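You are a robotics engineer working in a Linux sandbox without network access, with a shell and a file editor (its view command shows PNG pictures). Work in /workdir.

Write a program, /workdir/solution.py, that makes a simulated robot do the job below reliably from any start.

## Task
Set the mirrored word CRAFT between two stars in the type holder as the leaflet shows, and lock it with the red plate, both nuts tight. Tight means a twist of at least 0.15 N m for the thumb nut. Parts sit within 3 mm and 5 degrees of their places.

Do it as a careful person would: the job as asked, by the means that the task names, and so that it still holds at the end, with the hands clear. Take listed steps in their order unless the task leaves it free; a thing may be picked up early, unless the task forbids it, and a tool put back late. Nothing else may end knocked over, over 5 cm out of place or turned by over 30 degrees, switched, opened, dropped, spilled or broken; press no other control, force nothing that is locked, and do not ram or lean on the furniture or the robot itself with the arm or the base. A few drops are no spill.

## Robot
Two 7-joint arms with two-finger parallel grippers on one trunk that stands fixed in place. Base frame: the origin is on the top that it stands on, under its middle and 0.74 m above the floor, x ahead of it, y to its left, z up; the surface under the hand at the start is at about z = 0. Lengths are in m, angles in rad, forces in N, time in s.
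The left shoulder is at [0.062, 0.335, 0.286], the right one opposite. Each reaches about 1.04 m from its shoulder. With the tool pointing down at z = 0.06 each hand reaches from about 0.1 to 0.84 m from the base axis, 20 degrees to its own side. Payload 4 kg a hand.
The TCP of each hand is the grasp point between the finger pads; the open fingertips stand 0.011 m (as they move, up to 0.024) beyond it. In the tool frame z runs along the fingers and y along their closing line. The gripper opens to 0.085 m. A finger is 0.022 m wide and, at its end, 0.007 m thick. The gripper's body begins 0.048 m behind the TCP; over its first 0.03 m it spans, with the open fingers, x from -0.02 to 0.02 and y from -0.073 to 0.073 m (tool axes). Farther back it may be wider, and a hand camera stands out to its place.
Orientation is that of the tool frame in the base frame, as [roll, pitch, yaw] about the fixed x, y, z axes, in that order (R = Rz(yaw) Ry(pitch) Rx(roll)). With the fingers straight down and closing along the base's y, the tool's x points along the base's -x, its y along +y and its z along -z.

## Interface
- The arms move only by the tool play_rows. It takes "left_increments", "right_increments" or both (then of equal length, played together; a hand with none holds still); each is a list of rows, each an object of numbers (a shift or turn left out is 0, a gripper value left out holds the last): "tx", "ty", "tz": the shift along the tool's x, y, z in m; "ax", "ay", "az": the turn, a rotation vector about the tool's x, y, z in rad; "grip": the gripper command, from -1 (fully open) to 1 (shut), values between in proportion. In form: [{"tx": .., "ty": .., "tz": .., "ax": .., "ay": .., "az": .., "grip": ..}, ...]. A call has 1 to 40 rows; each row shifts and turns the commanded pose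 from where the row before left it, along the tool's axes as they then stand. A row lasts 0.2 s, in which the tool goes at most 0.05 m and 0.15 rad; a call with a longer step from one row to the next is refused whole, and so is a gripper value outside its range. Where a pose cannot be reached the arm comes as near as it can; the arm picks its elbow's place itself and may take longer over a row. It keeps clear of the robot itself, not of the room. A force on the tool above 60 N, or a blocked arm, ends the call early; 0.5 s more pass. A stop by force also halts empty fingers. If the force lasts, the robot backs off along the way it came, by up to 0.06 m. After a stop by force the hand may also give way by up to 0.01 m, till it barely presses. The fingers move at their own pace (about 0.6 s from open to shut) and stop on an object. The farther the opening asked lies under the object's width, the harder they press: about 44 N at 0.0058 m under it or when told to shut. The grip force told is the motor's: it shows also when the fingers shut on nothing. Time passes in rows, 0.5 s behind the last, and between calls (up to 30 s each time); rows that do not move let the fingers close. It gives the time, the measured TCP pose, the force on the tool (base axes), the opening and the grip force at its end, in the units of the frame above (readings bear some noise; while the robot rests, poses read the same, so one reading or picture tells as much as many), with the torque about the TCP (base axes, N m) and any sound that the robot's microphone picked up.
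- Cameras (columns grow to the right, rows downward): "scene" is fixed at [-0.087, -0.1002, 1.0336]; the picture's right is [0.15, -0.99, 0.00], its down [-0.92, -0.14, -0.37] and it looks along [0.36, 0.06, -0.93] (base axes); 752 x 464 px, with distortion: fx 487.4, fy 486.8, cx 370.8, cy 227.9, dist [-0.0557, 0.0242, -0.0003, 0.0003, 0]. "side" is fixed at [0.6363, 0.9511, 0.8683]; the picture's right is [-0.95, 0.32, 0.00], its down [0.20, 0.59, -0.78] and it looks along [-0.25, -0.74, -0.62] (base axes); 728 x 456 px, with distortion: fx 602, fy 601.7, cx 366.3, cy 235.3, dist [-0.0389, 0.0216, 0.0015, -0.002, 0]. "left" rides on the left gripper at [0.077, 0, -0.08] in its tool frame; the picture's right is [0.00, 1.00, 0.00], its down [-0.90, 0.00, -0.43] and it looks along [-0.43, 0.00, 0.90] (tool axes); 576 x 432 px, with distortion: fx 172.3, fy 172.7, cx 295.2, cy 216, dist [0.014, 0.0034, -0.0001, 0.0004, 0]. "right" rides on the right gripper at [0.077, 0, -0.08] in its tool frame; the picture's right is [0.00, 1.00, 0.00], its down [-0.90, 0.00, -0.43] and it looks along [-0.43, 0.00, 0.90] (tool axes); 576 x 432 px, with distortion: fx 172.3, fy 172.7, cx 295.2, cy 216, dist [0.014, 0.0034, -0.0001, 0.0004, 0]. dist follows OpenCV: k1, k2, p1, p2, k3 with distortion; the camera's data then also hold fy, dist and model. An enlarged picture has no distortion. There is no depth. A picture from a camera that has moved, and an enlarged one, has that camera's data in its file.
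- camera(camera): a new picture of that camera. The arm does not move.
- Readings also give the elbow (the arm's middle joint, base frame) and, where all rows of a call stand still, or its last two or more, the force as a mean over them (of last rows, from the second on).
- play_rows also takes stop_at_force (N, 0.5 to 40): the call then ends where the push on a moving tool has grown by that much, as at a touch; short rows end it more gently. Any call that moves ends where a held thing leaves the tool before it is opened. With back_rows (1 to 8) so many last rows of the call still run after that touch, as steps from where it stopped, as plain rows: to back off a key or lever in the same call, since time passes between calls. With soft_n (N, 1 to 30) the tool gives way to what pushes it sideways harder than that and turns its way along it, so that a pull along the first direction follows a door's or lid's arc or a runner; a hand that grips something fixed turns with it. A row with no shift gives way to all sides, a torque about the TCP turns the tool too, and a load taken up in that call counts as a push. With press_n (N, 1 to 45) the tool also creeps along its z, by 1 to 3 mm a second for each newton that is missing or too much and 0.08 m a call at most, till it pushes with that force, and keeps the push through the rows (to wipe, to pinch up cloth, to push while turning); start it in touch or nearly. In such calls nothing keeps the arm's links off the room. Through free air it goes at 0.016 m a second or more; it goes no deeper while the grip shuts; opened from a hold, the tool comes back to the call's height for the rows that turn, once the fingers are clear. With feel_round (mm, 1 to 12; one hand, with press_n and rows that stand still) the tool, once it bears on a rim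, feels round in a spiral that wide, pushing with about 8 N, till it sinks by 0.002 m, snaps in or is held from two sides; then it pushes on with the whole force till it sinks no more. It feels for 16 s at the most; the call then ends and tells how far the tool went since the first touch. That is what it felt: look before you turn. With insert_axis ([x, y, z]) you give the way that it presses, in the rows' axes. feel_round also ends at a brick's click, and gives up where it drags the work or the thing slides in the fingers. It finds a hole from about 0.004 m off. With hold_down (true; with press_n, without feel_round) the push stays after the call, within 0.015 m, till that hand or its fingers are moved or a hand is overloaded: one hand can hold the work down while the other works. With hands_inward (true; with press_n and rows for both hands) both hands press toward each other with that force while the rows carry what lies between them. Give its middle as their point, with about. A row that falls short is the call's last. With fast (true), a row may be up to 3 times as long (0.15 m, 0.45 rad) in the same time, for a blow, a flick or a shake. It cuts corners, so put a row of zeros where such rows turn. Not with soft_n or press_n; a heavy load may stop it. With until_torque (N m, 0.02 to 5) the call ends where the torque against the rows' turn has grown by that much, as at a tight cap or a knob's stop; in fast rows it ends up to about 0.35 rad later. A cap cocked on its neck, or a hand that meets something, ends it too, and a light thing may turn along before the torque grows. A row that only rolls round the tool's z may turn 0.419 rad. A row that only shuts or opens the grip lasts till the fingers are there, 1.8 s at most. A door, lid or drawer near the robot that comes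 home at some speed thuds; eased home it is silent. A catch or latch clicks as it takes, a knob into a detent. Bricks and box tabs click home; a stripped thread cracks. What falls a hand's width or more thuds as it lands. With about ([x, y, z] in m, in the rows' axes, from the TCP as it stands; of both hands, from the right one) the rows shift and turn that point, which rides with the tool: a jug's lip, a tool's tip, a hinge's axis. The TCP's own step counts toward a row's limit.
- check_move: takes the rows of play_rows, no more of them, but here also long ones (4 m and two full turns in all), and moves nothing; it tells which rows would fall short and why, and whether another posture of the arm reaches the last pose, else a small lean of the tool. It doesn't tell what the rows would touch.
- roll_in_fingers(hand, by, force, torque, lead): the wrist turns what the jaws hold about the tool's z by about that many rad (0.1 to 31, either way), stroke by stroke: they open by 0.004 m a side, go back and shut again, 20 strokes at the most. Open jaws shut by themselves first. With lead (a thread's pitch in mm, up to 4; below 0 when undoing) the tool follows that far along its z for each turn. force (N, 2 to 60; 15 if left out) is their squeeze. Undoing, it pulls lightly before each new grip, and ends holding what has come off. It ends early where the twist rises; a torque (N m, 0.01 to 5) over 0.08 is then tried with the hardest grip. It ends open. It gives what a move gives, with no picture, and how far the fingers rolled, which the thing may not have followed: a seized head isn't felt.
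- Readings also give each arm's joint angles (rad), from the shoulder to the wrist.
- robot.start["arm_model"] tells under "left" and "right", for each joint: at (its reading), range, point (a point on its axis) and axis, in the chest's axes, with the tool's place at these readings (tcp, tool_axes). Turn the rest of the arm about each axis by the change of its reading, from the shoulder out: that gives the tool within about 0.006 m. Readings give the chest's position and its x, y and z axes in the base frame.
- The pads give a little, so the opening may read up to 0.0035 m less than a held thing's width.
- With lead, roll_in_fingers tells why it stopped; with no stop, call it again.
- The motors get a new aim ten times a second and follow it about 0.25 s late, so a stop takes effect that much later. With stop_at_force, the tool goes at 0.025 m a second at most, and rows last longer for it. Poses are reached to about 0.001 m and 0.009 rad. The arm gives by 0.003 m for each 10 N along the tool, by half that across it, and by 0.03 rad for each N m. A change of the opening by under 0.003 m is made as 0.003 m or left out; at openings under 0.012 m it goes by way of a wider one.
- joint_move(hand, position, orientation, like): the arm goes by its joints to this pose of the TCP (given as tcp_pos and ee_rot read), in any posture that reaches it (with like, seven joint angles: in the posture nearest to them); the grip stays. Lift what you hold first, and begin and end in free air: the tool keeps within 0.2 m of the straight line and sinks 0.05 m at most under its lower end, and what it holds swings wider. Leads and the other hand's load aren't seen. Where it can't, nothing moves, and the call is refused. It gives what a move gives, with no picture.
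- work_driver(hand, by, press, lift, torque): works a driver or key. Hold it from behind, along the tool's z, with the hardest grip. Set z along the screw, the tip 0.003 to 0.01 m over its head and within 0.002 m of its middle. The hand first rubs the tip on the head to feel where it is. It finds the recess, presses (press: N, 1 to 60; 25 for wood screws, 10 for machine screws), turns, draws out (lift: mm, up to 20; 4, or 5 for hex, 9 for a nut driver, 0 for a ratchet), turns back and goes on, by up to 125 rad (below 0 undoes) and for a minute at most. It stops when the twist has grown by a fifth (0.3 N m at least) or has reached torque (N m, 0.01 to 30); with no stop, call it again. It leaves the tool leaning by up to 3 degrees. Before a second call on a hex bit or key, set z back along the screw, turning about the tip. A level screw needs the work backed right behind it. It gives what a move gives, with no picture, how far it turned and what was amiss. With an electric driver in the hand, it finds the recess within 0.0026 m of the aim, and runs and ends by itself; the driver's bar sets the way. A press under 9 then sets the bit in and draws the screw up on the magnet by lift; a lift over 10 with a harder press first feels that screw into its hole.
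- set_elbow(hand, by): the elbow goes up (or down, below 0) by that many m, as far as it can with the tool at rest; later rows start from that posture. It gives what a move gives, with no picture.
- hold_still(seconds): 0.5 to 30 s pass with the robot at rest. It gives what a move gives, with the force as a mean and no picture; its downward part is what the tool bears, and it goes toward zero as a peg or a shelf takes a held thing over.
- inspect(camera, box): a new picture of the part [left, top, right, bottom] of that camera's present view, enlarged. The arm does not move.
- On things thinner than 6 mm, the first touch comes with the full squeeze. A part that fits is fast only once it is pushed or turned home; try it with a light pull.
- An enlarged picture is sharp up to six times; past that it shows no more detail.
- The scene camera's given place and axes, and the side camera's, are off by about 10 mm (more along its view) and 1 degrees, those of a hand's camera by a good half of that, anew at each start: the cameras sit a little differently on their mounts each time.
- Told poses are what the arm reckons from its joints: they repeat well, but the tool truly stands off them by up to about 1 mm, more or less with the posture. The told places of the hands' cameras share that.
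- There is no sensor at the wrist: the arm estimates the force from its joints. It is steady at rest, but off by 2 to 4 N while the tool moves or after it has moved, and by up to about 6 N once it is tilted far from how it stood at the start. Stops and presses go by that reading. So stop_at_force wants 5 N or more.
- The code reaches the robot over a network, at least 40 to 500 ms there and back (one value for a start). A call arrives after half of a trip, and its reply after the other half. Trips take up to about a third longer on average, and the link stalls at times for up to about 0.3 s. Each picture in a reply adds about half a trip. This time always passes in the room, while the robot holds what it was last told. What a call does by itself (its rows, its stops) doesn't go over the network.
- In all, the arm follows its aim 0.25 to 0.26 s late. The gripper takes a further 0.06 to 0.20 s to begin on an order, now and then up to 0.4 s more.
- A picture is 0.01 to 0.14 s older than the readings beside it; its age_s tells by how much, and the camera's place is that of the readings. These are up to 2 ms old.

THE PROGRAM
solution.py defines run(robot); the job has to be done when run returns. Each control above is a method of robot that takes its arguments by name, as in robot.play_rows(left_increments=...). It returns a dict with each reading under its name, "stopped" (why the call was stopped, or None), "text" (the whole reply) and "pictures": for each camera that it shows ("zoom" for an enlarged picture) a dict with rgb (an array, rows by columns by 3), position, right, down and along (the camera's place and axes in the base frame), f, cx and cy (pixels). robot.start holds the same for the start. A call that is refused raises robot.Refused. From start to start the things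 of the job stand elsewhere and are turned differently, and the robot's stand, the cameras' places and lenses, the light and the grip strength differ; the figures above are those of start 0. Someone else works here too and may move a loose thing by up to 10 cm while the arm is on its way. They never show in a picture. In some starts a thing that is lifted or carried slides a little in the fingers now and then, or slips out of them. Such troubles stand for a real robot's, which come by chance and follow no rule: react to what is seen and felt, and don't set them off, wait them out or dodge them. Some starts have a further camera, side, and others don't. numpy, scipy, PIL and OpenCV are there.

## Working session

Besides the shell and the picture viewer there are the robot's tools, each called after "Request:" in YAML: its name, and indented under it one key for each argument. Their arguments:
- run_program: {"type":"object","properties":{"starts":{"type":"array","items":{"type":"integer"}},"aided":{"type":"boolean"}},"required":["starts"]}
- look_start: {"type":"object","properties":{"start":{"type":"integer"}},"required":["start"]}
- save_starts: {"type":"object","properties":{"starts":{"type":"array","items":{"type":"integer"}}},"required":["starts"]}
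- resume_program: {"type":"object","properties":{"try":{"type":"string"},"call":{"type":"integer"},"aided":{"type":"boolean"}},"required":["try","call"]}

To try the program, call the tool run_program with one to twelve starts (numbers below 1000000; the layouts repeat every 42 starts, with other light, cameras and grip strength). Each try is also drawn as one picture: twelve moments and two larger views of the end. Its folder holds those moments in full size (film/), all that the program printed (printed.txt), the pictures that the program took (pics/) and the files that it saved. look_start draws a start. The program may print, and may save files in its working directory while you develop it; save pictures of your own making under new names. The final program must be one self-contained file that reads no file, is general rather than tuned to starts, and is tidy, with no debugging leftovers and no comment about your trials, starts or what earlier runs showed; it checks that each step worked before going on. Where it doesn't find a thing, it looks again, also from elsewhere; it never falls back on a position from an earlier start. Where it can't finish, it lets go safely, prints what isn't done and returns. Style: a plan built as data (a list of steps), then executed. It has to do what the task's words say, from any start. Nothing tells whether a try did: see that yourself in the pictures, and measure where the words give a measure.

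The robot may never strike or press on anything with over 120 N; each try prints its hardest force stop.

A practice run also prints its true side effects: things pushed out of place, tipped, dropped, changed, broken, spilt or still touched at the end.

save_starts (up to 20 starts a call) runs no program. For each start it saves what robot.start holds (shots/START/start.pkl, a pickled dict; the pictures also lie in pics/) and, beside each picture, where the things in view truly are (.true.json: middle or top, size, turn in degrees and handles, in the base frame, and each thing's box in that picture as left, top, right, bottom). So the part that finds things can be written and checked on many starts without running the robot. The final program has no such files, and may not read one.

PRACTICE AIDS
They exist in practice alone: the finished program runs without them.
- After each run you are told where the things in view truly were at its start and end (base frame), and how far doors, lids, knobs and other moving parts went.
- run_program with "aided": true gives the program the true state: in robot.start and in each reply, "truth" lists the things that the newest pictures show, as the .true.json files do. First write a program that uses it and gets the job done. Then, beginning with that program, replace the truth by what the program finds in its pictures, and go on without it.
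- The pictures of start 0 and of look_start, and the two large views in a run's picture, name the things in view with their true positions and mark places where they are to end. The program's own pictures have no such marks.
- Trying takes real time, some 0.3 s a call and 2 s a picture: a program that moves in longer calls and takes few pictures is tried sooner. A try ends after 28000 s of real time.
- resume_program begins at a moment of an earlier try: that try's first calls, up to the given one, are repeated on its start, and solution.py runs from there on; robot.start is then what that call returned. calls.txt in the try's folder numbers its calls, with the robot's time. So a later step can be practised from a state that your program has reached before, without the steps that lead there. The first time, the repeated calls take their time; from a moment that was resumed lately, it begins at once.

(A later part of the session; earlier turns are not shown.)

```bash
cd /workdir/dev; cat p3_cell.py
```

```text
# ---------------------------------------------------------------- knowing where things are

SURVEY_HEIGHT = 0.32
CALIBRATION_VIEWS = ((0, 0.04, 0, 0.2), (-1.5, 0.04, 0.04, 0.085), (0, 0.077, 0, 0.08), (0, 0, 0, 0.075),
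                     (1.5, 0.04, -0.04, 0.085))     # the tool's turn, and the block ahead of, beside and below it
FLAT = (0.003, 0.003, 0.0005, 0.002, 0.002, 0.1)        # how far a fit may move a thing that stands on the table
LEVEL = (0.003, 0.003, 0.0015, 0.002, 0.002, 0.1)       # ... a long one, whose size tells its height
ASKEW = (0.003, 0.003, 0.004, 0.05, 0.05, 0.1)          # ... one that may stand on something else
ROUGHLY = (0.005, 0.005, 0.008, 0.01, 0.01, 0.05)       # ... one seen from afar
UNSURE = (0.01, 0.01, 0.012, 0.015, 0.015, 0.1)         # ... one seen by a camera that is not calibrated
GRIPPED = (0.002, 0.0003, 0.0001, 0.002, 0.003, 0.01)   # ... one between the fingers
SLIPPED = (0.003, 0.0003, 0.003, 0.002, 0.05, 0.01)     # ... one that has slid between them
NEEDED = Counter([HOLDER, PLATE, NUT, NUT, *(BLOCKS[glyph] for glyph in WORD)])


@dataclass(eq=False)
class Thing:
    model: Model
    pose: np.ndarray
    seat: np.ndarray = None     # its pose in the holder's frame, once it has been put there
    astray: bool = False        # whether it has to be found anew
    fallen: bool = False        # whether it lies on its side or on something else
    in_sight: bool = False      # whether the last look at the holder showed it in its seat
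    tight: bool = False

    def solids(self):
        return [solid.at(self.pose) for solid in self.model.solids]

    def surroundings(self, margin):
        """Corners of a box round a small thing, for aiming a camera."""
        return replace(self.model.solids[0], radius=margin).at(self.pose).corners()


def solids_of(things):
    return [solid for thing in things for solid in thing.solids()]


def distance(pose, solids):
    return min((solid.distance(pose[:3, 3]) for solid in solids), default=np.inf)


def small_places(view):
    """Where there seem to be blocks, nuts or other small things."""
    places = [place for model, least in ((SPOT, 0.4), (NUT, 0.5))
              for place in spots(view, model, upright(view.pose, 0), 0.6, least)]
    return [place for place in places if view.shows(raised(place, 0.015)[:3, 3]).all()]


def has_colour(view, thing):
    """Whether the view shows the thing's colour at its place."""
    inside = view.without(thing.solids()).clear < view.clear
    return thing.model.tint is not None and (view.tinted(thing.model)[inside] > 0).mean() > 0.15


def face_edges(model):
    """The edges that still show when a block has neighbours."""
    return model.edges[model.edges[:, 13] == 0]


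class Cell:
    """The robot and what it knows of the things round it."""

    def __init__(self, robot):
        self.robot = robot
        self.readings = dict(robot.start)
        self.arms = [Arm(self, "left"), Arm(self, "right")]
        self.active = None
        self.things = []
        self.lost = {}          # for each kind of thing that has gone missing, where it was last
        self.fresh = False      # whether it has looked round since the last setback

    def all(self, model):
        return [thing for thing in self.things if thing.model is model and not thing.astray]

    def one(self, model):
        return next(iter(self.all(model)), None)

    def loose(self, model):
        return [thing for thing in self.all(model) if thing.seat is None]

    def seated(self):
        return [thing for thing in self.things if thing.seat is not None]

    def missing(self):
        return [model for model, count in NEEDED.items() if len(self.all(model)) < count]

    def lose(self, thing):
        """Give up the thing's place as unknown; blocks that were set after it have to come out again."""
        self.things.remove(thing)
        self.lost[thing.model] = upright(thing.pose, 0)
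        for other in self.seated() if thing.seat is not None and thing.model.name in BLOCKS else ():
            if other.seat[0, 3] > thing.seat[0, 3]:
                other.seat, other.fallen = None, True

    def other(self, arm):
        return self.arms[arm is self.arms[0]]

    def fixtures(self, arm):
        """What stays where it is, each solid with the berth that it is to be given."""
        fixed = [(solid, 0.025) for solid in (*TRUNK, arm.column)]
        for leaflet in self.all(LEAFLET):
            fixed += [(solid, 0.03) for solid in leaflet.solids()] + [(WALL.at(leaflet.pose), 0.05)]
        return fixed

    def obstacles(self, arm, ignore=(), other_parked=False):
        other = self.other(arm)
        things = [thing for thing in self.things if thing not in (arm.load, *ignore) and thing.model is not LEAFLET]
        return (self.fixtures(arm) + [(solid, 0.008) for solid in solids_of(things)]
                + [(solid, 0.05) for solid in other.solids(self.parking(other) if other_parked else None)])

    def parking(self, arm):
        """A posture out of the other arm's way and well clear of the wall."""
        postures = np.array([(radius, bearing * arm.outward, height, 0, 0, 0) for bearing in (0.9, 0.6, 0.3, 0, -0.3)
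                             for radius, height in ((0.36, 0.2), (0.41, 0.33), (0.3, 0.13))])
        solids, berths = zip(*self.fixtures(arm))
        room = (arm.slack(postures, solids, hand_balls(FULL_OPENING))[1] / berths).min(1)
        return postures[np.argmax(np.minimum(room, 1.5))]

    def is_parked(self, arm):
        return near(arm.pose, arm.pose_at(self.parking(arm)), 0.02, 0.06)

    def park(self, arm):
        if not self.is_parked(arm):
            arm.travel(arm.pose_at(self.parking(arm)))

    def use(self, arm):
        """Make room for the arm, and have its camera ready for measuring."""
        self.park(self.other(arm))
        self.active = arm
        if not arm.calibrated:
            self.calibrate(arm)

    # -- finding

    def drop_spots(self, thing):
        """Forget the spots that have turned out to be this thing."""
        self.things = [other for other in self.things
                       if other.model is not SPOT or distance(raised(other.pose, 0.01), thing.solids()) > 0.015]

    def note(self, model, pose):
        """Record where one of the large things is; what is seated in the holder goes with it."""
        large = Thing(model, pose)
        self.drop_spots(large)
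        self.things = [thing for thing in self.things if thing.model is not model] + [large]
        for thing in self.seated() if model is HOLDER else ():
            thing.pose = pose @ thing.seat

    def holder_look(self):
        """The holder's model with what is seated in it painted on; plate and glyphs stand in for covered edges."""
        seated = sorted(self.seated(), key=lambda thing: thing.model is not PLATE)
        layers = [([carry(thing.seat, np.c_[line, np.zeros(len(line))] * MM)[:, :2] / MM for line in lines], colour)
                  for thing in seated for lines, colour in thing.model.paint]
        look = replace(HOLDER, paint=HOLDER.paint + layers, window=(60, 30 if layers else HOLDER_TOP, 384, 84))
        if seated and seated[0].model is PLATE:
            flanks = HOLDER.edges[np.abs(HOLDER.edges[:, 1]) > 0.027]
            outline = PLATE.edges[(np.abs(PLATE.edges[:, :2]) > (0.1, 0.02)).any(1)]
            glyphs = [moved(face_edges(thing.model), thing.seat) for thing in seated if thing.model.name in BLOCKS]
            look.edges = np.vstack([flanks, moved(outline, seated[0].seat), *glyphs])
        return look

    def all_views(self):
        """A new view from each camera, with the hands left out."""
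        for name in sorted({"scene", "side"} & set(self.robot.start["pictures"])):
            view = View(self.robot.camera(camera=name)["pictures"][name])
            yield view.without(solid for arm in self.arms for solid in arm.solids()[3:])
        for arm in self.arms:
            yield arm.look().without(self.other(arm).solids())

    def find_leaflet(self, view):
        """Seek the leaflet, which stands ahead of the robot or to one side and faces the work."""
        stands = [turn(z=angle) @ shift(y=distance) for angle in np.radians(np.arange(-200, 21, 10))
                  for distance in np.arange(0.25, 0.8, 0.1)]
        score, pose = best_match(view, LEAFLET, stands, np.array([0.75, 0.12]), 0.008)
        for _ in range(2):
            score, pose = best_match(view, LEAFLET, turned(pose, 0.21, 0.03), 0.03, 0.004)
        return score, pose

    def in_work_area(self, points):
        in_reach = [np.linalg.norm(points[..., :2] - arm.shoulder[:2], axis=-1) < 1.02 for arm in self.arms]
        before_wall = [WALL.at(leaflet.pose).distance(points) > 0.04 for leaflet in self.all(LEAFLET)]
        return np.all([in_reach[0] | in_reach[1], points[..., 0] > -0.08, *before_wall], axis=0)

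    def find_large(self, arm, view, model, height):
        """Seek the holder or the plate in a wide view, and make sure of it in an enlarged one."""
        for _ in range(2):
            score, pose = search(view, model, upright(view.pose, height), 0.55, 0.005)
            whole = [replace(solid, radius=0.02).at(pose) for solid in model.solids]
            close = arm.look(np.vstack([solid.corners() for solid in whole])) if score > 0.55 else None
            if close is None:
                return None
            score, pose = search(close, model, pose, 0.02, 0.003, span=0.3)
            pose, support, _ = fit([close], model.edges, pose, ROUGHLY, 0.006)
            if score > 0.6 and support > 0.55:
                return upright(pose, height)
            view = view.without(whole)

    def table_view(self, arm):
        """A wide view from the hand, cut down to the table; the leaflet's place is improved from it."""
        view = arm.look().without(TRUNK[:3] + [arm.column] + self.other(arm).solids())
        score, pose = self.find_leaflet(view)
        if score > (0.6 if self.all(LEAFLET) else 0.42):
            self.note(LEAFLET, pose)
        return view.without(solids_of(self.all(LEAFLET))).within(self.in_work_area)

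    def scan(self, arm):
        """Take in all that the arm's camera sees from where it is."""
        view = self.table_view(arm)
        for model, height in ((PLATE, REST_TOP * MM), (HOLDER, 0)):
            if not self.all(model):
                pose = self.find_large(arm, view, self.holder_look() if model is HOLDER else model, height)
                if pose is not None:
                    self.note(model, pose)
            view = view.without(solids_of(self.loose(model)))
        if self.all(PLATE) and not self.all(REST):
            self.note(REST, upright(self.one(PLATE).pose, 0))
        if self.seated() and not self.all(HOLDER):
            return
        view = view.without(solids_of(self.all(REST) + self.seated()))
        for thing in [thing for model in SMALL for thing in self.loose(model) if thing is not arm.load]:
            if view.shows(thing.surroundings(0.01)).all() and not has_colour(view, thing):
                self.lose(thing)
        for place in small_places(view.without(solids_of(thing for thing in self.things if thing.fallen))):
            if distance(place, solids_of(self.things)) > 0.01:
                self.add(self.recognise(arm, place))

    def add(self, thing):
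        """Record a small thing that has been recognised, unless its place is taken by a known one."""
        if thing.model is not SPOT:
            self.drop_spots(thing)
        if distance(thing.pose, solids_of(self.things)) > (0.03 if thing.model is SPOT else 0.004):
            self.things.append(thing)

    def recognise(self, arm, place, reach=0.026, expected=None):
        """The small thing that stands about there, other than known neighbours; a mere spot if it is of no known kind."""
        best = Thing(SPOT, upright(place, 0)), 1.3
        view = arm.look(best[0].surroundings(0.015))
        tops = [cuboid((-7, 7), (-8, 8), [thing.model.window[1]] * 2).at(thing.pose)
                for model in SMALL[1:] for thing in self.all(model) if thing not in (expected, arm.load)]
        for model in SMALL[1:] if view else ():
            score, pose = search(view.without(tops), model, upright(place, 0), reach, 0.001)
            if score < 0.6:
                continue
            if model is BLOCKS["*"]:
                corners = np.vstack([replace(solid, radius=-0.0015).corners() for solid in model.solids])
                pose = min(turned(pose, 2 * np.pi, 2 * np.pi / 5), key=lambda pose: view.paleness(carry(pose, corners)))
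            spread = np.multiply(FLAT if arm.calibrated else UNSURE, (1, 1, 1, 1, 1, model is not NUT))
            found, support, _ = fit([view], model.edges, pose, spread, 0.005 if model is NUT else 0.002)
            if score + support > best[1]:
                best = Thing(model, upright(found, 0)), score + support
        return best[0]

    def can_look_from(self, arm, pose):
        return arm.strain([pose], self.obstacles(arm, other_parked=True), hand_balls(FULL_OPENING)) < np.inf

    def viewpoints(self, arms):
        """Arms and poses from which, taken together, the whole table is seen."""
        for x, y, spin in ((0.44, 0.17, 1.6), (0.58, 0.1, 1.6), (0.3, 0, 0), (0.42, 0.02, -1.4), (0.47, 0.36, 0)):
            for arm in arms:
                pose = tool_pose(x, y * arm.outward, SURVEY_HEIGHT, spin * arm.outward)
                if self.can_look_from(arm, pose):
                    yield arm, pose

    def views_round(self, place, height):
        """An arm, and poses from which its camera sees a place from all round and, at the last, from above."""
        choices = []
        for arm in self.arms:
            obstacles, balls = self.obstacles(arm, other_parked=True), hand_balls(0.04)
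            poses = []
            for angle, radius in [(k * np.pi / 3, 0.14) for k in range(6)] + [(0, 0)]:
                eye = shift(*place[:2, 3], height) @ turn(z=angle) @ shift(radius)
                tools = [eye @ turn(z=spin) @ shift(-CAMERA[0, 3]) @ DOWN for spin in (-1.9, -1.35, -0.8, 0.8, 1.35, 1.9)]
                cost, tool = min(((arm.strain([tool], obstacles, balls) + abs(arm.posture(tool)[3]), tool)
                                  for tool in tools), key=first)
                poses += [tool] if cost < np.inf else []
            choices.append((len(poses) + 2.5 * (arm is self.active), arm, poses))
        return max(choices, key=first)[1:]

    def survey(self, enough, viewpoints):
        """Look round with the hands, from one place after another; tells whether enough became known."""
        for arm, pose in viewpoints:
            self.use(arm)
            arm.travel(pose)
            self.scan(arm)
            if enough():
                return True
        return False

    def lookalikes(self, model, margin):
        """The known things that have the model's colour."""
        return [replace(solid, radius=margin) for thing in self.things if thing.model.tint is model.tint
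                for solid in thing.solids()]

    def seek(self, model):
        """Find a thing that has been dropped or moved by its colour, first near where it was last."""
        last, tried = self.lost[model], []
        arm, poses = self.views_round(last, 0.2)
        for arm, pose in chain(((arm, pose) for pose in poses[::-2]), self.viewpoints(self.arms)):
            self.use(arm)
            arm.travel(pose)
            places = patches(self.table_view(arm), model, self.lookalikes(model, 0.003))
            for place in sorted(places, key=lambda place: apart(place, last))[:3]:
                if all(apart(place, other) > 0.02 for other in tried):
                    tried.append(place)
                    self.size_up(model, place)
                    if model not in self.missing():
                        return
        raise Setback(f"the {model.name} cannot be found")

    def size_up(self, model, place):
        """Go round what has the model's colour at that place and record it, however it lies."""
        arm, poses = self.views_round(place, 0.2 if model is PLATE else 0.125)
        self.use(arm)
        box, views = Solid(raised(place, 0.02), np.array([model.radius()] * 2 + [0]), 0.025).corners(), []
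        for pose in poses:
            arm.travel(pose)
            view = arm.look(box)
            views += [view.without(TRUNK[:3] + [arm.column] + solids_of(self.all(LEAFLET)))] if view else []
        solids = [solid.at(thing.pose) for thing in self.things if thing.model not in (SPOT, LEAFLET)
                  for solid in thing.model.shape()]
        solids = [TABLE_TOP] + [solid for solid in solids if distance(place, [solid]) < model.radius() + 0.08]
        pose, merit = fit_silhouette(views, model, place, self.lookalikes(model, 0.001), solids) if views else (place, 0)
        thing = Thing(model, pose, fallen=model is not PLATE)
        if model is not PLATE and pose[2, 3] < 0.003 and tilt(pose) < 0.15:
            standing = self.recognise(arm, pose, 0.008)
            thing = thing if standing.model is SPOT else standing
        if merit > 0.55 or thing.pose is not pose:
            self.drop_spots(thing)
            self.things.append(thing)

    # -- measuring

    def calibration_poses(self, arm, place):
        """(strain, pose) for views of a place from high and low, and from several sides."""
        obstacles, balls = self.obstacles(arm, other_parked=True), hand_balls(FULL_OPENING)
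        facing = shift(*place[:3, 3]) @ turn(z=arm.posture(place @ DOWN)[1])
        for spin, ahead, aside, z in CALIBRATION_VIEWS:
            poses = {extra: facing @ turn(z=spin + extra) @ shift(-ahead, aside, z) @ DOWN
                     for extra in (0, -0.6, 0.6, -1.2, 1.2)}
            yield min(((arm.strain([pose], obstacles, balls) + abs(extra), pose) for extra, pose in poses.items()),
                      key=first)

    def calibration_block(self, arm):
        """A block that the arm can look at from all sides: one that is known, or else one that it finds."""
        def by_ease(things):
            costs = [sum(map(first, self.calibration_poses(arm, thing.pose))) + apart(thing.pose, arm.pose)
                     for thing in things]
            return [things[k] for k in np.argsort(costs) if costs[k] < np.inf]

        for thing in by_ease([thing for thing in self.things if thing.model.name in BLOCKS and not thing.fallen]):
            return thing
        for _, pose in self.viewpoints([arm]):
            arm.travel(pose)
            for spot in by_ease([Thing(SPOT, place) for place in small_places(self.table_view(arm))]):
                thing = self.recognise(arm, spot.pose)
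                if thing.model.name in BLOCKS:
                    return thing
        raise Setback(f"the {arm.side} hand finds no block to calibrate its camera on")

    def calibrate(self, arm):
        """Find how the camera truly sits on the hand, from several views of one block."""
        thing, marks, step = self.calibration_block(arm), [], np.zeros(9)

        def block(step):
            return thing.pose @ nudge([*step[6:8], 0, 0, 0, step[8]])

        def misses(step):
            return [m.misses(block(step), m.view.told @ nudge(step[:6])) for m in marks]

        for k in range(len(CALIBRATION_VIEWS)):
            arm.travel(list(self.calibration_poses(arm, block(step)))[k][1])
            view = arm.look(Thing(thing.model, block(step)).surroundings(0.015))
            score, guess = search(view, thing.model, block(step), 0.025, 0.001, span=0.6)
            _, support, seen = fit([view], face_edges(thing.model), guess, UNSURE)
            if score < 0.5 or support < 0.6:
                if thing in self.loose(thing.model):
                    self.lose(thing)
                raise Setback(f"block {thing.model.name} is no longer where it was")
            marks += seen
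            for tolerance in (0.01, 0.001, 0.0002):
                step = least_misses(lambda change: np.concatenate(misses(change)),
                                    np.array([0.008] * 3 + [0.012] * 3 + [0.02, 0.02, 0.1]), tolerance, step)
            arm.correction = nudge(step[:6])
        if agreement(marks, misses(step)) < 0.75:
            raise Setback("the views for calibrating the camera do not agree")
        arm.calibrated = True

    def close_ups(self, arm, pose, stretches, past_load=True):
        """Enlarged views of stretches (mm) along the holder or the plate."""
        boxes = (cuboid(stretch, (-32, 32), (0, 12)).at(pose).corners() for stretch in stretches)
        return [view for view in (arm.look(box, past_load) for box in boxes) if view is not None]

    def measure_plate(self, arm):
        """Measure the plate where it lies loose."""
        plate = self.one(PLATE)
        score, pose = search(arm.look(), PLATE, plate.pose, 0.03, 0.002, span=0.6)
        views = self.close_ups(arm, pose, ((-125, -20), (20, 125))) if score > 0.6 else []
        fits = [fit(views, PLATE.edges, pose, ASKEW, 0.005)] if views else []
        if not fits or fits[0][1] < 0.5:
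            self.lose(plate)
            raise Setback("the plate is no longer where it was")
        plate.pose = fits[0][0]

    def measure_holder(self, arm):
        """Measure the holder and all that is seated in it; tells whether it was about where it was thought to be."""
        holder = self.one(HOLDER)
        views = self.close_ups(arm, raised(holder.pose, HOLDER_TOP * MM), ((-126, -45), (-40, 40), (45, 126)))
        edges, fits = self.holder_look().edges, [(0, 0, None, None)]
        standing = [thing for thing in self.seated() if thing.model is not PLATE]
        covering = [thing for thing in standing if thing.model is NUT or self.loose(PLATE) == self.all(PLATE)]
        for along, span in ((0, 0.0015), (0, 0.005), (-0.006, 0.005), (0.006, 0.005)) if views else ():
            start = holder.pose @ shift(along)
            covered = [solid.at(start @ thing.seat) for thing in covering for solid in thing.model.solids]
            pose, support, _ = fit([view.without(covered) for view in views], edges, start, LEVEL, span)
            seats = [self.fit_seated(thing, upright(pose, 0), views) for thing in standing]
            fits.append((support + max(map(first, seats), default=support), support, upright(pose, 0), seats))
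            if fits[-1][0] > 1.5:
                break
        _, support, pose, seats = max(fits, key=first)
        if support < 0.45:
            holder.astray = True
            return False
        for thing, (support, seat, _) in zip(standing, seats):
            thing.in_sight = support > (0.35 if thing.model is NUT else 0.5)
            thing.seat = seat if thing.in_sight else thing.seat
        self.note(HOLDER, pose)
        for thing, (_, _, exposed) in zip(standing, seats):
            if exposed and not thing.in_sight and thing.model is not NUT and thing in covering:
                self.lose(thing)
                raise Setback(f"block {thing.model.name} has left its place in the holder")
        return True

    def fit_seated(self, thing, holder, views):
        """How well a seated thing shows in the holder at that pose, its seat as seen, and whether it is in plain view."""
        covered = [solid.at(holder @ nut.seat) for nut in self.seated() if nut.model is NUT and nut is not thing
                   for solid in nut.model.solids]
        views = [view.without(covered) for view in views]
        spread = np.multiply(FLAT, (1, 1, 0, 0, 0, thing.model is not NUT))
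        edges = face_edges(thing.model)
        pose, support, marks = fit(views, edges, holder @ thing.seat, spread)
        return support, inverse(holder) @ pose, sum(len(m.sought) for m in marks) > 0.4 * len(edges)

    def measure_load(self, arm):
        """Measure how the load sits between the fingers."""
        load = arm.load
        if load.model is PLATE:
            views, guess = self.close_ups(arm, load.pose, ((-125, -20), (20, 125)), past_load=False), load.pose
        else:
            views = [arm.look(load.surroundings(0.006), past_load=False)]
            guess = search(views[0], load.model, load.pose, 0.008, 0.001, span=0.01)[1]
        fits = []
        for start, spread, span in ((load.pose, GRIPPED, 0.0012), (load.pose, SLIPPED, 0.003), (guess, SLIPPED, 0.005)):
            spread = np.multiply(spread, (1, 1, 1, 1, 1, load.model is not NUT))
            fits.append(fit(views, load.model.edges, start, spread, span)[:2])
            if fits[-1][1] > 0.75:
                break
        pose, support = max(fits, key=lambda f: f[1])
        if support < 0.5:
            raise Setback(f"the {load.model.name} cannot be made out in the fingers")
        load.pose, arm.hold = pose, inverse(arm.pose) @ pose
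```

```bash
cd /workdir/dev; cat p4_job.py
```

```text
# ---------------------------------------------------------------- handling things

ATTEMPTS = 10           # for each step
HOVER = 0.05            # how high the underside of a load travels over the table
TOUCH = 8               # the force (N) that ends a guarded move
TIGHT = 0.16            # the twist (N m) that a nut has to resist
FINGER_ROOM = 0.012     # how much wider than a thing the fingers come down round it
LEANS = np.radians([0, 8, 16, 24, 32, 40, 48, 56, -8, -16, -24, -32])
ROUND_NUT = 0.033       # the opening at which the fingers swing freely round a nut
RETRIES = [shift(x * MM, y * MM) for x, y in ((0, 0), (0, 0), (0, 0.8), (0, -0.8), (0.8, 0), (-0.8, 0))]
LOOSELY = (0.0008, 0.0008, 0.001, 0.012, 0.012, 0.012)
CLOSELY = (0.0005, 0.0004, 0.001, 0.008, 0.008, 0.008)


@dataclass
class Grip:
    """A way to hold a thing."""
    pose: np.ndarray    # of the tool, in the thing's frame
    width: float
    final: bool         # whether the thing can be put in its place from this grip
    cost: float


def grip_at(width, tips, yaw, lean, final, along=0):
    """A grip with the lowest corner of the fingertips at a given height (mm) on the thing."""
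    height = tips + 8 * np.cos(lean) + 11 * abs(np.sin(lean))
    pose = tool_pose(along * MM, 0, height * MM, yaw, lean) @ shift(z=0.008 - fingertip(width * MM))
    return Grip(pose, width * MM, final, 2 * abs(lean) + 3 * (not final) + (tips + abs(along) / 10) / 10)


def grips_for(model):
    """The grips on a thing that stands upright."""
    if model is PLATE:
        return [grip_at(PLATE_WIDTH, tips, yaw, lean, abs(lean) < 0.3, along) for yaw in (0, np.pi) for lean in LEANS[:4]
                for tips in (1.5, 3.5) for along in (0, -25, 25, -50, 50)]
    if model is NUT:
        return [grip_at(NUT_WIDTH, 3, yaw, lean, lean == 0) for yaw in np.arange(12) * np.pi / 6 for lean in LEANS]
    width = BLOCK_WIDTH[model.name]
    clear_of_neighbour = (22 - width) / 2 + 1
    return ([grip_at(BLOCK_BODY, 12, yaw, 0, True, clear_of_neighbour) for yaw in (0, np.pi)]
            + [grip_at(width if k % 2 else BLOCK_BODY, 11, k * np.pi / 2, lean, False)
               for k in range(4) for lean in LEANS])


def righted(grip):
    """The pose on the table, as near to upright as the tool can lean, in which to set a thing down from a grip."""
    lean = np.clip(np.arctan2(grip.pose[2, 0], 0.01 - grip.pose[2, 2]), LEANS.min(), LEANS.max())
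    pose = tool_pose(0, 0, 0, 0, lean) @ inverse(grip.pose)
    pose[:3, 3] = 0
    return pose


def any_grips(thing):
    """The grips on a thing however it lies; those cost least from which it can be stood up."""
    pad = np.array(list(product(np.arange(-10, 11, 2.5), (-1, 1), np.arange(-24, 0, 2.5)))) * (MM, 1, MM)
    shape = thing.model.shape()

    def share_inside(grip, depth):
        points = carry(grip.pose, pad * (1, grip.width / 2 - depth, 1) + (0, 0, fingertip(grip.width)))
        return np.mean(np.min([solid.distance(points) for solid in shape], axis=0) < 0)

    for axis, width, height in thing.model.flanks:
        across, middle = thing.pose[:3, axis], carry(thing.pose, (0, 0, height * MM))
        if abs(across[2]) < 0.6:
            frame = shift(*middle) @ turn(z=np.arctan2(-across[0], across[1])) @ turn(x=np.arcsin(across[2]))
            for yaw, lean, tips, along in product((0, np.pi), LEANS, (-9, -6, -3, 0, 3), (0, -5, 5)):
                grip = grip_at(width, tips, yaw, lean, False, along)
                grip.pose = inverse(thing.pose) @ frame @ grip.pose
                contact = share_inside(grip, 0.002)
                if contact > 0.1 and not share_inside(grip, -0.0015):
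                    yield replace(grip, cost=4 * tilt(righted(grip)) + 0.5 * abs(lean) + 0.4 / contact)


def hovering(tool, height=HOVER):
    """The pose drawn back along the fingers till it is about that much higher."""
    return tool @ shift(z=-height / max(-tool[2, 2], 0.7))


def overviews(cell, tool, model):
    """Poses, turned like the tool, from which the holder is in view past a load of that kind."""
    middle = upright(cell.one(HOLDER).pose, 0.14)
    lean = cell.arms[0].posture(tool)[4]
    level = tool_pose(*middle[:3, 3], heading(tool @ DOWN))
    offsets = [shift(y=side * 0.065) for side in (-1, 1)] if model is PLATE else [shift(-0.042)]
    return [level @ offset @ turn(y=lean) for offset in offsets]


def best_overview(cell, arm, tool, model, obstacles, balls):
    return min(((arm.strain([pose], obstacles, balls), pose) for pose in overviews(cell, tool, model)),
               key=first)


def picking_strain(cell, arm, thing, pose, grip):
    """How awkward it is to come down round the thing at that pose, close on it and lift it."""
    tool = pose @ grip.pose
    obstacles = cell.obstacles(arm, [thing], other_parked=True) + [(TABLE_TOP, 0.002)]
    balls = np.vstack([hand_balls(grip.width + FINGER_ROOM), hand_balls(grip.width)])
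    strain = arm.strain([hovering(tool, height) for height in (0, HOVER / 4, HOVER / 2, HOVER)], obstacles, balls)
    if strain == np.inf:
        return strain
    return max(strain, arm.strain([hovering(tool)], obstacles, arm.balls(grip.width, thing, inverse(grip.pose))))


def placing_strain(cell, arm, thing, grip, seat):
    tool = cell.one(HOLDER).pose @ seat @ grip.pose
    obstacles = cell.obstacles(arm, cell.things, other_parked=True)
    balls = arm.balls(grip.width, thing, inverse(grip.pose))
    return (arm.strain([tool, raised(tool, HOVER)], obstacles, balls)
            + 0.5 * best_overview(cell, arm, tool, thing.model, obstacles, balls)[0])


def direct_options(cell, thing, pose, seats):
    """(cost, arm, grip, seat) for each way to take the thing from the pose straight to its place."""
    for arm in cell.arms:
        placings = {}
        for grip in (grip for grip in grips_for(thing.model) if grip.final):
            cost = picking_strain(cell, arm, thing, pose, grip) + grip.cost + 0.6 * (arm is not cell.active)
            for seat in seats if cost < np.inf else []:
                key = (seat @ grip.pose).round(4).tobytes()
                if key not in placings:
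                    placings[key] = placing_strain(cell, arm, thing, grip, seat)
                if placings[key] < np.inf:
                    yield cost + placings[key], arm, grip, seat


def free_spots(cell, arm, thing, grip):
    """(strain, pose) for clear places on the table where the arm can set the thing down, the nearest first."""
    solids = solids_of(other for other in cell.things if other is not thing) + TRUNK
    lying = righted(grip)
    lying = raised(lying, -min(solid.at(lying).corners()[:, 2].min() for solid in thing.model.shape()))
    outline, room = load_balls(thing.model.solids[0])[:, :3], 0.035 if thing.model is PLATE else 0.06
    places = [shift(x, y) for x in np.arange(0.18, 0.64, 0.03) for y in np.arange(-0.27, 0.28, 0.03)]
    for place in sorted(places, key=lambda place: apart(place, thing.pose)):
        for yaw in np.arange(8) * np.pi / 4 if distance(place, solids) > room else ():
            pose = place @ turn(z=yaw) @ lying
            if min(solid.distance(carry(pose, outline)).min() for solid in solids) > room:
                strain = picking_strain(cell, arm, thing, pose, grip)
                if strain < np.inf:
                    yield strain, pose


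def choose(cell, model, seats):
    """The best way on for a loose thing of this kind: (thing, arm, grip, goal).

    The goal is one of the seats, or, if the grip is not a final one, a spot from where a final one works.
    """
    options = [(cost, thing, arm, grip, seat) for thing in cell.loose(model)
               for cost, arm, grip, seat in direct_options(cell, thing, thing.pose, seats)]
    if not options:
        picks = [(picking_strain(cell, arm, thing, thing.pose, grip) + grip.cost, thing, arm, grip)
                 for thing in cell.loose(model) for arm in cell.arms for grip in grips_for(model)]
        for cost, thing, arm, grip in sorted(picks, key=first)[:4]:
            for strain, pose in islice(free_spots(cell, arm, thing, grip), 400) if cost < np.inf else ():
                onward = min((option[0] for option in direct_options(cell, thing, pose, seats)), default=np.inf)
                if onward < np.inf:
                    options.append((cost + strain + onward, thing, arm, replace(grip, final=False), pose))
                    if strain + onward < 1:
                        break
            if options:
                break
    if not options:
        raise Setback(f"no way is found to bring the {model.name} to its place")
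    return min(options, key=first)[1:]


def approach(cell, arm, thing, grip):
    """Hover over the thing and measure it; tells whether it lies as it was thought to."""
    expected = thing.pose
    arm.grip(grip.width + FINGER_ROOM)
    arm.travel(hovering(expected @ grip.pose))
    if thing.model is PLATE:
        cell.measure_plate(arm)
    else:
        found = cell.recognise(arm, expected, expected=thing)
        if found.model is not thing.model:
            cell.lose(thing)
            raise Setback(f"the {thing.model.name} is no longer where it was")
        thing.pose = found.pose if thing.model is not NUT else shift(*found.pose[:3, 3] - expected[:3, 3]) @ expected
    return near(thing.pose, expected, 0.015, 0.2)


def descend(arm, tool, name):
    """Bring the open fingers down round a thing."""
    if apart(arm.pose, hovering(tool)) > 0.03:
        arm.travel(hovering(tool))
    arm.straight(hovering(tool, 0.024))
    arm.settle(hovering(tool, 0.024), LOOSELY)
    if arm.straight(tool, 0.004, stop_at_force=TOUCH):
        raise arm.failure(tool, f"met something on its way down to the {name}")


def take(cell, arm, thing, grip):
    try:
        descend(arm, thing.pose @ grip.pose, thing.model.name)
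        arm.grip(0)
        if not -0.0045 < arm.opening - grip.width < 0.003:
            raise arm.failure(arm.pose, f"did not close its fingers on the {thing.model.name}")
    except Setback:
        cell.lose(thing)
        raise
    hold = inverse(arm.pose) @ thing.pose
    arm.load, arm.hold = thing, shift(y=-carry(hold, thing.model.middle()[:3, 3])[1]) @ hold
    top = hovering(arm.aim)
    if thing.fallen or thing.model is PLATE:
        arm.straight(raised(arm.aim, 0.014), 0.01)
    arm.straight(top, 0.01)


def release(arm):
    arm.load = None
    arm.grip(min(arm.opening + FINGER_ROOM, FULL_OPENING))
    arm.straight(hovering(arm.aim))


def put_down(cell, arm, pose):
    """Set the load down on the table; if it cannot be stood up, how it comes to lie has to be seen anew."""
    thing, tool = arm.load, pose @ inverse(arm.hold)
    arm.travel(hovering(tool))
    if not arm.straight(raised(tool, 0.008), 0.004, stop_at_force=TOUCH):
        arm.straight(raised(tool, -0.002), 0.001, stop_at_force=TOUCH)
    thing.pose, thing.fallen = upright(thing.pose, 0), False
    if tilt(pose) > 0.45:
        cell.lose(thing)
    release(arm)


def put_aside(cell, arm):
    places = islice(free_spots(cell, arm, arm.load, Grip(inverse(arm.hold), arm.opening, False, 0)), 100)
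    put_down(cell, arm, min(places, key=first, default=(0, upright(arm.load.pose, 0)))[1])


def fetch(cell, model, seats):
    """Get a thing of this kind into a grip from which it can be seated.  Gives the arm and the seat."""
    for _ in range(6):
        thing, arm, grip, goal = choose(cell, model, seats)
        cell.use(arm)
        if approach(cell, arm, thing, grip):
            take(cell, arm, thing, grip)
            if grip.final:
                return arm, goal
            put_down(cell, arm, goal)
    raise Setback(f"the {model.name} cannot be got hold of")


def view_holder(cell, arm, tool):
    """Measure the holder from over it, with the tool turned about as given."""
    for _ in range(3):
        balls = arm.balls(arm.opening, arm.load, arm.hold)
        arm.travel(best_overview(cell, arm, tool, arm.load and arm.load.model, cell.obstacles(arm), balls)[1])
        if cell.measure_holder(arm):
            return
        if not cell.survey(lambda: cell.all(HOLDER), cell.viewpoints([arm])):
            break
    raise Setback("the holder is no longer where it was")


def lower_onto(cell, arm, seat, mouth):
    """Bring the load down into its seat; mouth is how high over that it is still free.  Gives the height left."""
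    def goal(height):
        return raised(cell.one(HOLDER).pose @ seat @ inverse(arm.hold), height)

    above = HOVER - seat[2, 3]
    arm.travel(goal(above))
    arm.settle(goal(above), LOOSELY)
    if not arm.straight(goal(mouth), 0.004, stop_at_force=TOUCH):
        arm.settle(goal(mouth), CLOSELY)
        arm.straight(goal(0), 0.0015, stop_at_force=TOUCH)
    return arm.pose[2, 3] - goal(0)[2, 3]


def leave_seated(cell, arm, seat):
    """Let the load go in its seat."""
    thing = arm.load
    thing.seat, thing.pose = seat, cell.one(HOLDER).pose @ seat
    release(arm)
    return thing


def sits_well(thing, seat):
    miss = np.abs(step_between(seat, thing.seat))
    return thing.in_sight and miss[:2].max() < 0.002 and miss[5] < 0.07


def nut_seat(end, height):
    return shift(end * STUD_X * MM, 0, height * MM)


def turning_tool(cell, end, height, yaw):
    """The tool's pose round a nut whose underside is at that height (mm) on its stud."""
    return cell.one(HOLDER).pose @ nut_seat(end, height) @ grip_at(NUT_WIDTH, 3.5, yaw, 0, True).pose


def turning_options(cell, end):
    """(cost, arm, yaw, swing) for each range in which a wrist can swing to and fro over the stud."""
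    yaws, balls = np.arange(24) * np.pi / 12, hand_balls(0.04)
    for arm in cell.arms:
        obstacles = cell.obstacles(arm, cell.seated() + cell.all(HOLDER), other_parked=True)
        tools = [turning_tool(cell, end, PLATE_TOP, yaw) for yaw in yaws]
        strains = np.array([arm.strain([tool, raised(tool, HOVER)], obstacles, balls) for tool in tools])
        for start, steps in product(range(len(yaws)), (10, 8, 6, 4)):
            spin = arm.posture(tools[start - steps // 2])[3]
            cost = strains[start - np.arange(steps + 1)].max() + 0.2 * abs(spin) - 0.15 * steps
            if cost < np.inf:
                yield cost + 0.6 * (arm is not cell.active), arm, yaws[start], yaws[steps]


# ---------------------------------------------------------------- the steps

def block_seat(index):
    """Where a block belongs: the row starts at the holder's free end."""
    widths = [BLOCK_WIDTH[glyph] for glyph in WORD[::-1]]
    play = (SLOT_ROOM - sum(widths)) / 2 if index == len(WORD) - 1 else 0
    return shift((sum(widths[:index]) + widths[index] / 2 + play - SLOT_ROOM / 2) * MM, 0, SLOT_FLOOR * MM)


def locate_leaflet(cell):
    """The leaflet and the wall behind it are what the arms have to keep clear of."""
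    for arm in cell.arms:
        arm.straight(raised(arm.pose, SURVEY_HEIGHT - arm.pose[2, 3]), 0.03)
        arm.untwist()
    for bearing in (None, 0.2, -0.1, -0.4):
        for arm in cell.arms if bearing else ():
            arm.travel(arm.pose_at([0.4, bearing * arm.outward, SURVEY_HEIGHT, 0, 0.3, 0]))
        score, pose = max(map(cell.find_leaflet, cell.all_views()), key=first)
        if score > 0.42:
            return cell.note(LEAFLET, pose)
    raise Setback("the leaflet cannot be found")


def locate_parts(cell):
    """Look round, first from over the place of work, till all the parts are known."""
    let_go(cell)
    for model in cell.missing():
        if model in cell.lost and model.tint:
            cell.seek(model)
    arm, poses = cell.views_round(cell.active.pose, 0.22) if cell.active else (None, [])
    viewpoints = chain(((arm, pose) for pose in poses[-1:]), cell.viewpoints(cell.arms))
    cell.fresh = cell.survey(lambda: not cell.missing(), viewpoints)
    if not cell.fresh:
        cell.lost.update({model: shift(0.4) for model in cell.missing() if model not in cell.lost})
        raise Setback("not to be seen: " + ", ".join(model.name for model in cell.missing()))


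def stand_up(cell):
    """Take up a thing that has fallen over or onto something, and stand it on a clear spot."""
    options = sorted(((grip.cost + 0.6 * (arm is not cell.active), thing, arm, grip) for thing in cell.things if thing.fallen
                      for grip in any_grips(thing) for arm in cell.arms), key=first)
    best = (np.inf,)
    for cost, thing, arm, grip in options:
        if cost < best[0]:
            best = min(best, (cost + picking_strain(cell, arm, thing, thing.pose, grip), thing, arm, grip), key=first)
    if best[0] == np.inf:
        cell.lose(next(thing for thing in cell.things if thing.fallen))
        raise Setback("the fingers cannot get at what has fallen")
    _, thing, arm, grip = best
    cell.use(arm)
    arm.grip(grip.width + FINGER_ROOM)
    arm.travel(hovering(thing.pose @ grip.pose))
    take(cell, arm, thing, grip)
    put_aside(cell, arm)


def set_block(cell, index):
    model, seat = BLOCKS[WORD[::-1][index]], block_seat(index)
    arm, _ = fetch(cell, model, [seat])
    half = BLOCK_WIDTH[model.name] / 2 * MM
    for offset in RETRIES:
        view_holder(cell, arm, cell.one(HOLDER).pose @ seat @ inverse(arm.hold))
        cell.measure_load(arm)
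        row_end = max([-SLOT_ROOM / 2 * MM] + [thing.seat[0, 3] + thing.model.solids[0].half[0] for thing in cell.seated()])
        play = min(0.002, (SLOT_ROOM / 2 * MM - row_end) / 2 - half)
        entry = shift(row_end + play + half - seat[0, 3], 0, 0.0005) @ seat
        left = lower_onto(cell, arm, offset @ entry, (HOLDER_TOP - SLOT_FLOOR + 2) * MM)
        if left < 0.004:
            break
        arm.straight(raised(arm.pose, 0.03))
    else:
        raise Setback(f"block {model.name} does not go into the slot")
    if index < len(WORD) - 1:
        slide = cell.one(HOLDER).pose[:3, 0] * (seat[0, 3] - entry[0, 3] - 0.0003)
        arm.straight(shift(*slide) @ raised(arm.aim, max(left, 0)), 0.001, stop_at_force=TOUCH)
    block = leave_seated(cell, arm, seat)
    view_holder(cell, arm, arm.pose)
    if not sits_well(block, seat):
        cell.lose(block)
        raise Setback(f"block {model.name} does not sit in its place")


def lay_plate(cell):
    seats = [shift(z=HOLDER_TOP * MM) @ turn(z=yaw) for yaw in (0, np.pi)]
    arm, seat = fetch(cell, PLATE, seats)
    for offset in RETRIES:
        view_holder(cell, arm, cell.one(HOLDER).pose @ seat @ inverse(arm.hold))
        cell.measure_load(arm)
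        if lower_onto(cell, arm, offset @ seat, (STUD_TOP - HOLDER_TOP + 4) * MM) < 0.003:
            break
        arm.straight(raised(arm.pose, 0.03))
    else:
        raise Setback("the plate does not go down over the studs")
    leave_seated(cell, arm, seat)
    view_holder(cell, arm, arm.pose)


def start_nut(cell, end):
    seats = [nut_seat(end, THREAD_TOP + 0.5) @ turn(z=yaw) for yaw in np.arange(12) * np.pi / 6]
    arm, seat = fetch(cell, NUT, seats)
    for offset in RETRIES:
        view_holder(cell, arm, cell.one(HOLDER).pose @ seat @ inverse(arm.hold))
        cell.measure_load(arm)
        if lower_onto(cell, arm, offset @ seat, (STUD_TOP - THREAD_TOP + 2) * MM) < 0.002:
            break
        arm.straight(raised(arm.pose, 0.03))
    else:
        raise Setback("the nut does not go onto the stud")
    leave_seated(cell, arm, nut_seat(end, THREAD_TOP))


def tighten_nut(cell, end):
    """Run the nut down with a light grip till it resists, then turn it with the full squeeze till the fingers slip."""
    nut = nut_on(cell, end)
    _, arm, yaw, swing = min(turning_options(cell, end), key=first, default=[None] * 4)
    if arm is None:
        raise Setback("there is no room to turn the nut")

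    def tool(yaw, drop=0.0):
        return turning_tool(cell, end, nut.seat[2, 3] / MM - drop, yaw)

    def swing_wrist(start, stop, drop=0.0):
        shares = np.linspace(0, 1, int(abs(stop - start) / 0.35) + 2)
        if arm.play([tool(start + (stop - start) * share, drop * share) for share in shares]):
            raise Setback("the wrist is hindered from turning the nut")
        nut.seat = raised(nut.seat, -drop * MM)

    cell.use(arm)
    arm.grip(ROUND_NUT)
    view_holder(cell, arm, tool(yaw))
    if nut.seat[2, 3] >= THREAD_TOP * MM and not nut.in_sight:
        cell.lose(nut)
        raise Setback("the nut is not on its stud")
    descend(arm, tool(yaw), "nut")
    while (way_down := nut.seat[2, 3] / MM - PLATE_TOP) > 0.2:
        arm.grip((NUT_WIDTH - 1.8) * MM)
        if arm.opening < (NUT_WIDTH - 1.3) * MM:
            raise Setback("the nut is not between the fingers")
        swing_wrist(yaw, yaw - swing, min(PITCH * swing / (2 * np.pi), way_down))
        arm.grip(ROUND_NUT)
        swing_wrist(yaw - swing, yaw)
    for _ in range(int(25 / swing)):
        reply = arm.call("roll_in_fingers", hand=arm.side, by=swing - 0.2, torque=TIGHT, lead=PITCH)
        swing_wrist(yaw - step_between(tool(yaw), arm.pose)[5], yaw)
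        if "torque asked" in (reply["stopped"] or ""):
            break
    else:
        raise Setback("the nut does not get tight")
    arm.grip(0)
    arm.straight(tool(yaw - 1))
    arm.grip(ROUND_NUT)
    arm.straight(raised(arm.aim, 0.02))
    arm.grip(0.012)
    arm.straight(raised(arm.aim, -0.016), 0.002, stop_at_force=6)
    underside = arm.pose[2, 3] - fingertip(arm.opening) - NUT_TOP * MM
    arm.straight(raised(arm.aim, 0.04))
    if underside > (PLATE_TOP + 2) * MM:
        nut.seat[2, 3] = underside
        raise Setback("the nut is stuck above the plate")
    nut.tight = True


def let_go(cell):
    """Get the fingers up and empty; a load is set down on a clear spot."""
    for arm in cell.arms:
        if not arm.load and arm.opening < 0.06 and arm.pose[2, 3] < 0.08:
            arm.grip(arm.opening + FINGER_ROOM)
        if arm.pose[2, 3] < 0.08:
            arm.straight(hovering(arm.pose, 0.085 - arm.pose[2, 3]))
        if arm.load:
            put_aside(cell, arm)


def stand_clear(cell):
    let_go(cell)
    for arm in sorted(cell.arms, key=lambda arm: arm is not cell.active):
        cell.park(arm)


def leaflet_known(cell):
    return cell.one(LEAFLET)


def parts_known(cell):
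    return cell.fresh and not cell.missing()


def all_upright(cell):
    return not any(thing.fallen for thing in cell.things)


def block_set(cell, index):
    return sum(thing.model.name in BLOCKS for thing in cell.seated()) > index


def plate_on(cell):
    return any(thing.model is PLATE for thing in cell.seated())


def nut_on(cell, end):
    return next((thing for thing in cell.seated() if thing.model is NUT and end * thing.seat[0, 3] > 0), None)


def nut_tight(cell, end):
    return nut_on(cell, end) and nut_on(cell, end).tight


def hands_clear(cell):
    return all(not arm.load and cell.is_parked(arm) for arm in cell.arms)


@dataclass(frozen=True)
class Step:
    title: str
    action: Callable
    holds: Callable         # whether what the step is for is, or still is, the case
    arguments: tuple = ()


PLAN = [
    Step("find the leaflet", locate_leaflet, leaflet_known),
    Step("find the parts", locate_parts, parts_known),
    Step("stand up what has fallen", stand_up, all_upright),
    *(Step(f"set block {index + 1}, {glyph}", set_block, block_set, (index,)) for index, glyph in enumerate(WORD[::-1])),
    Step("lay the plate on", lay_plate, plate_on),
    Step("put a nut on the stud at the free end", start_nut, nut_on, (-1,)),
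    Step("tighten the nut at the free end", tighten_nut, nut_tight, (-1,)),
    Step("put a nut on the stud at the handle", start_nut, nut_on, (1,)),
    Step("tighten the nut at the handle", tighten_nut, nut_tight, (1,)),
    Step("take the hands away", stand_clear, hands_clear),
]


def undone(cell):
    return [step for step in PLAN if not step.holds(cell, *step.arguments)]


def carry_out(cell, step):
    """Try a step; tells whether it ran without a setback."""
    try:
        step.action(cell, *step.arguments)
    except Setback as setback:
        print(f"Setback in '{step.title}': {setback}")
        cell.fresh = False
        return False
    print(f"Done: {step.title}")
    return True


def run(robot):
    """Always do the first step of the plan that does not hold, so that what comes undone is done again."""
    cell, tries = Cell(robot), Counter()
    while (steps := undone(cell)) and tries[steps[0]] < ATTEMPTS:
        tries[steps[0]] += 0.25 if carry_out(cell, steps[0]) else 1
    if steps:
        any(carry_out(cell, PLAN[-1]) for _ in range(3))
        print("Not done:", "; ".join(step.title for step in undone(cell)))
```

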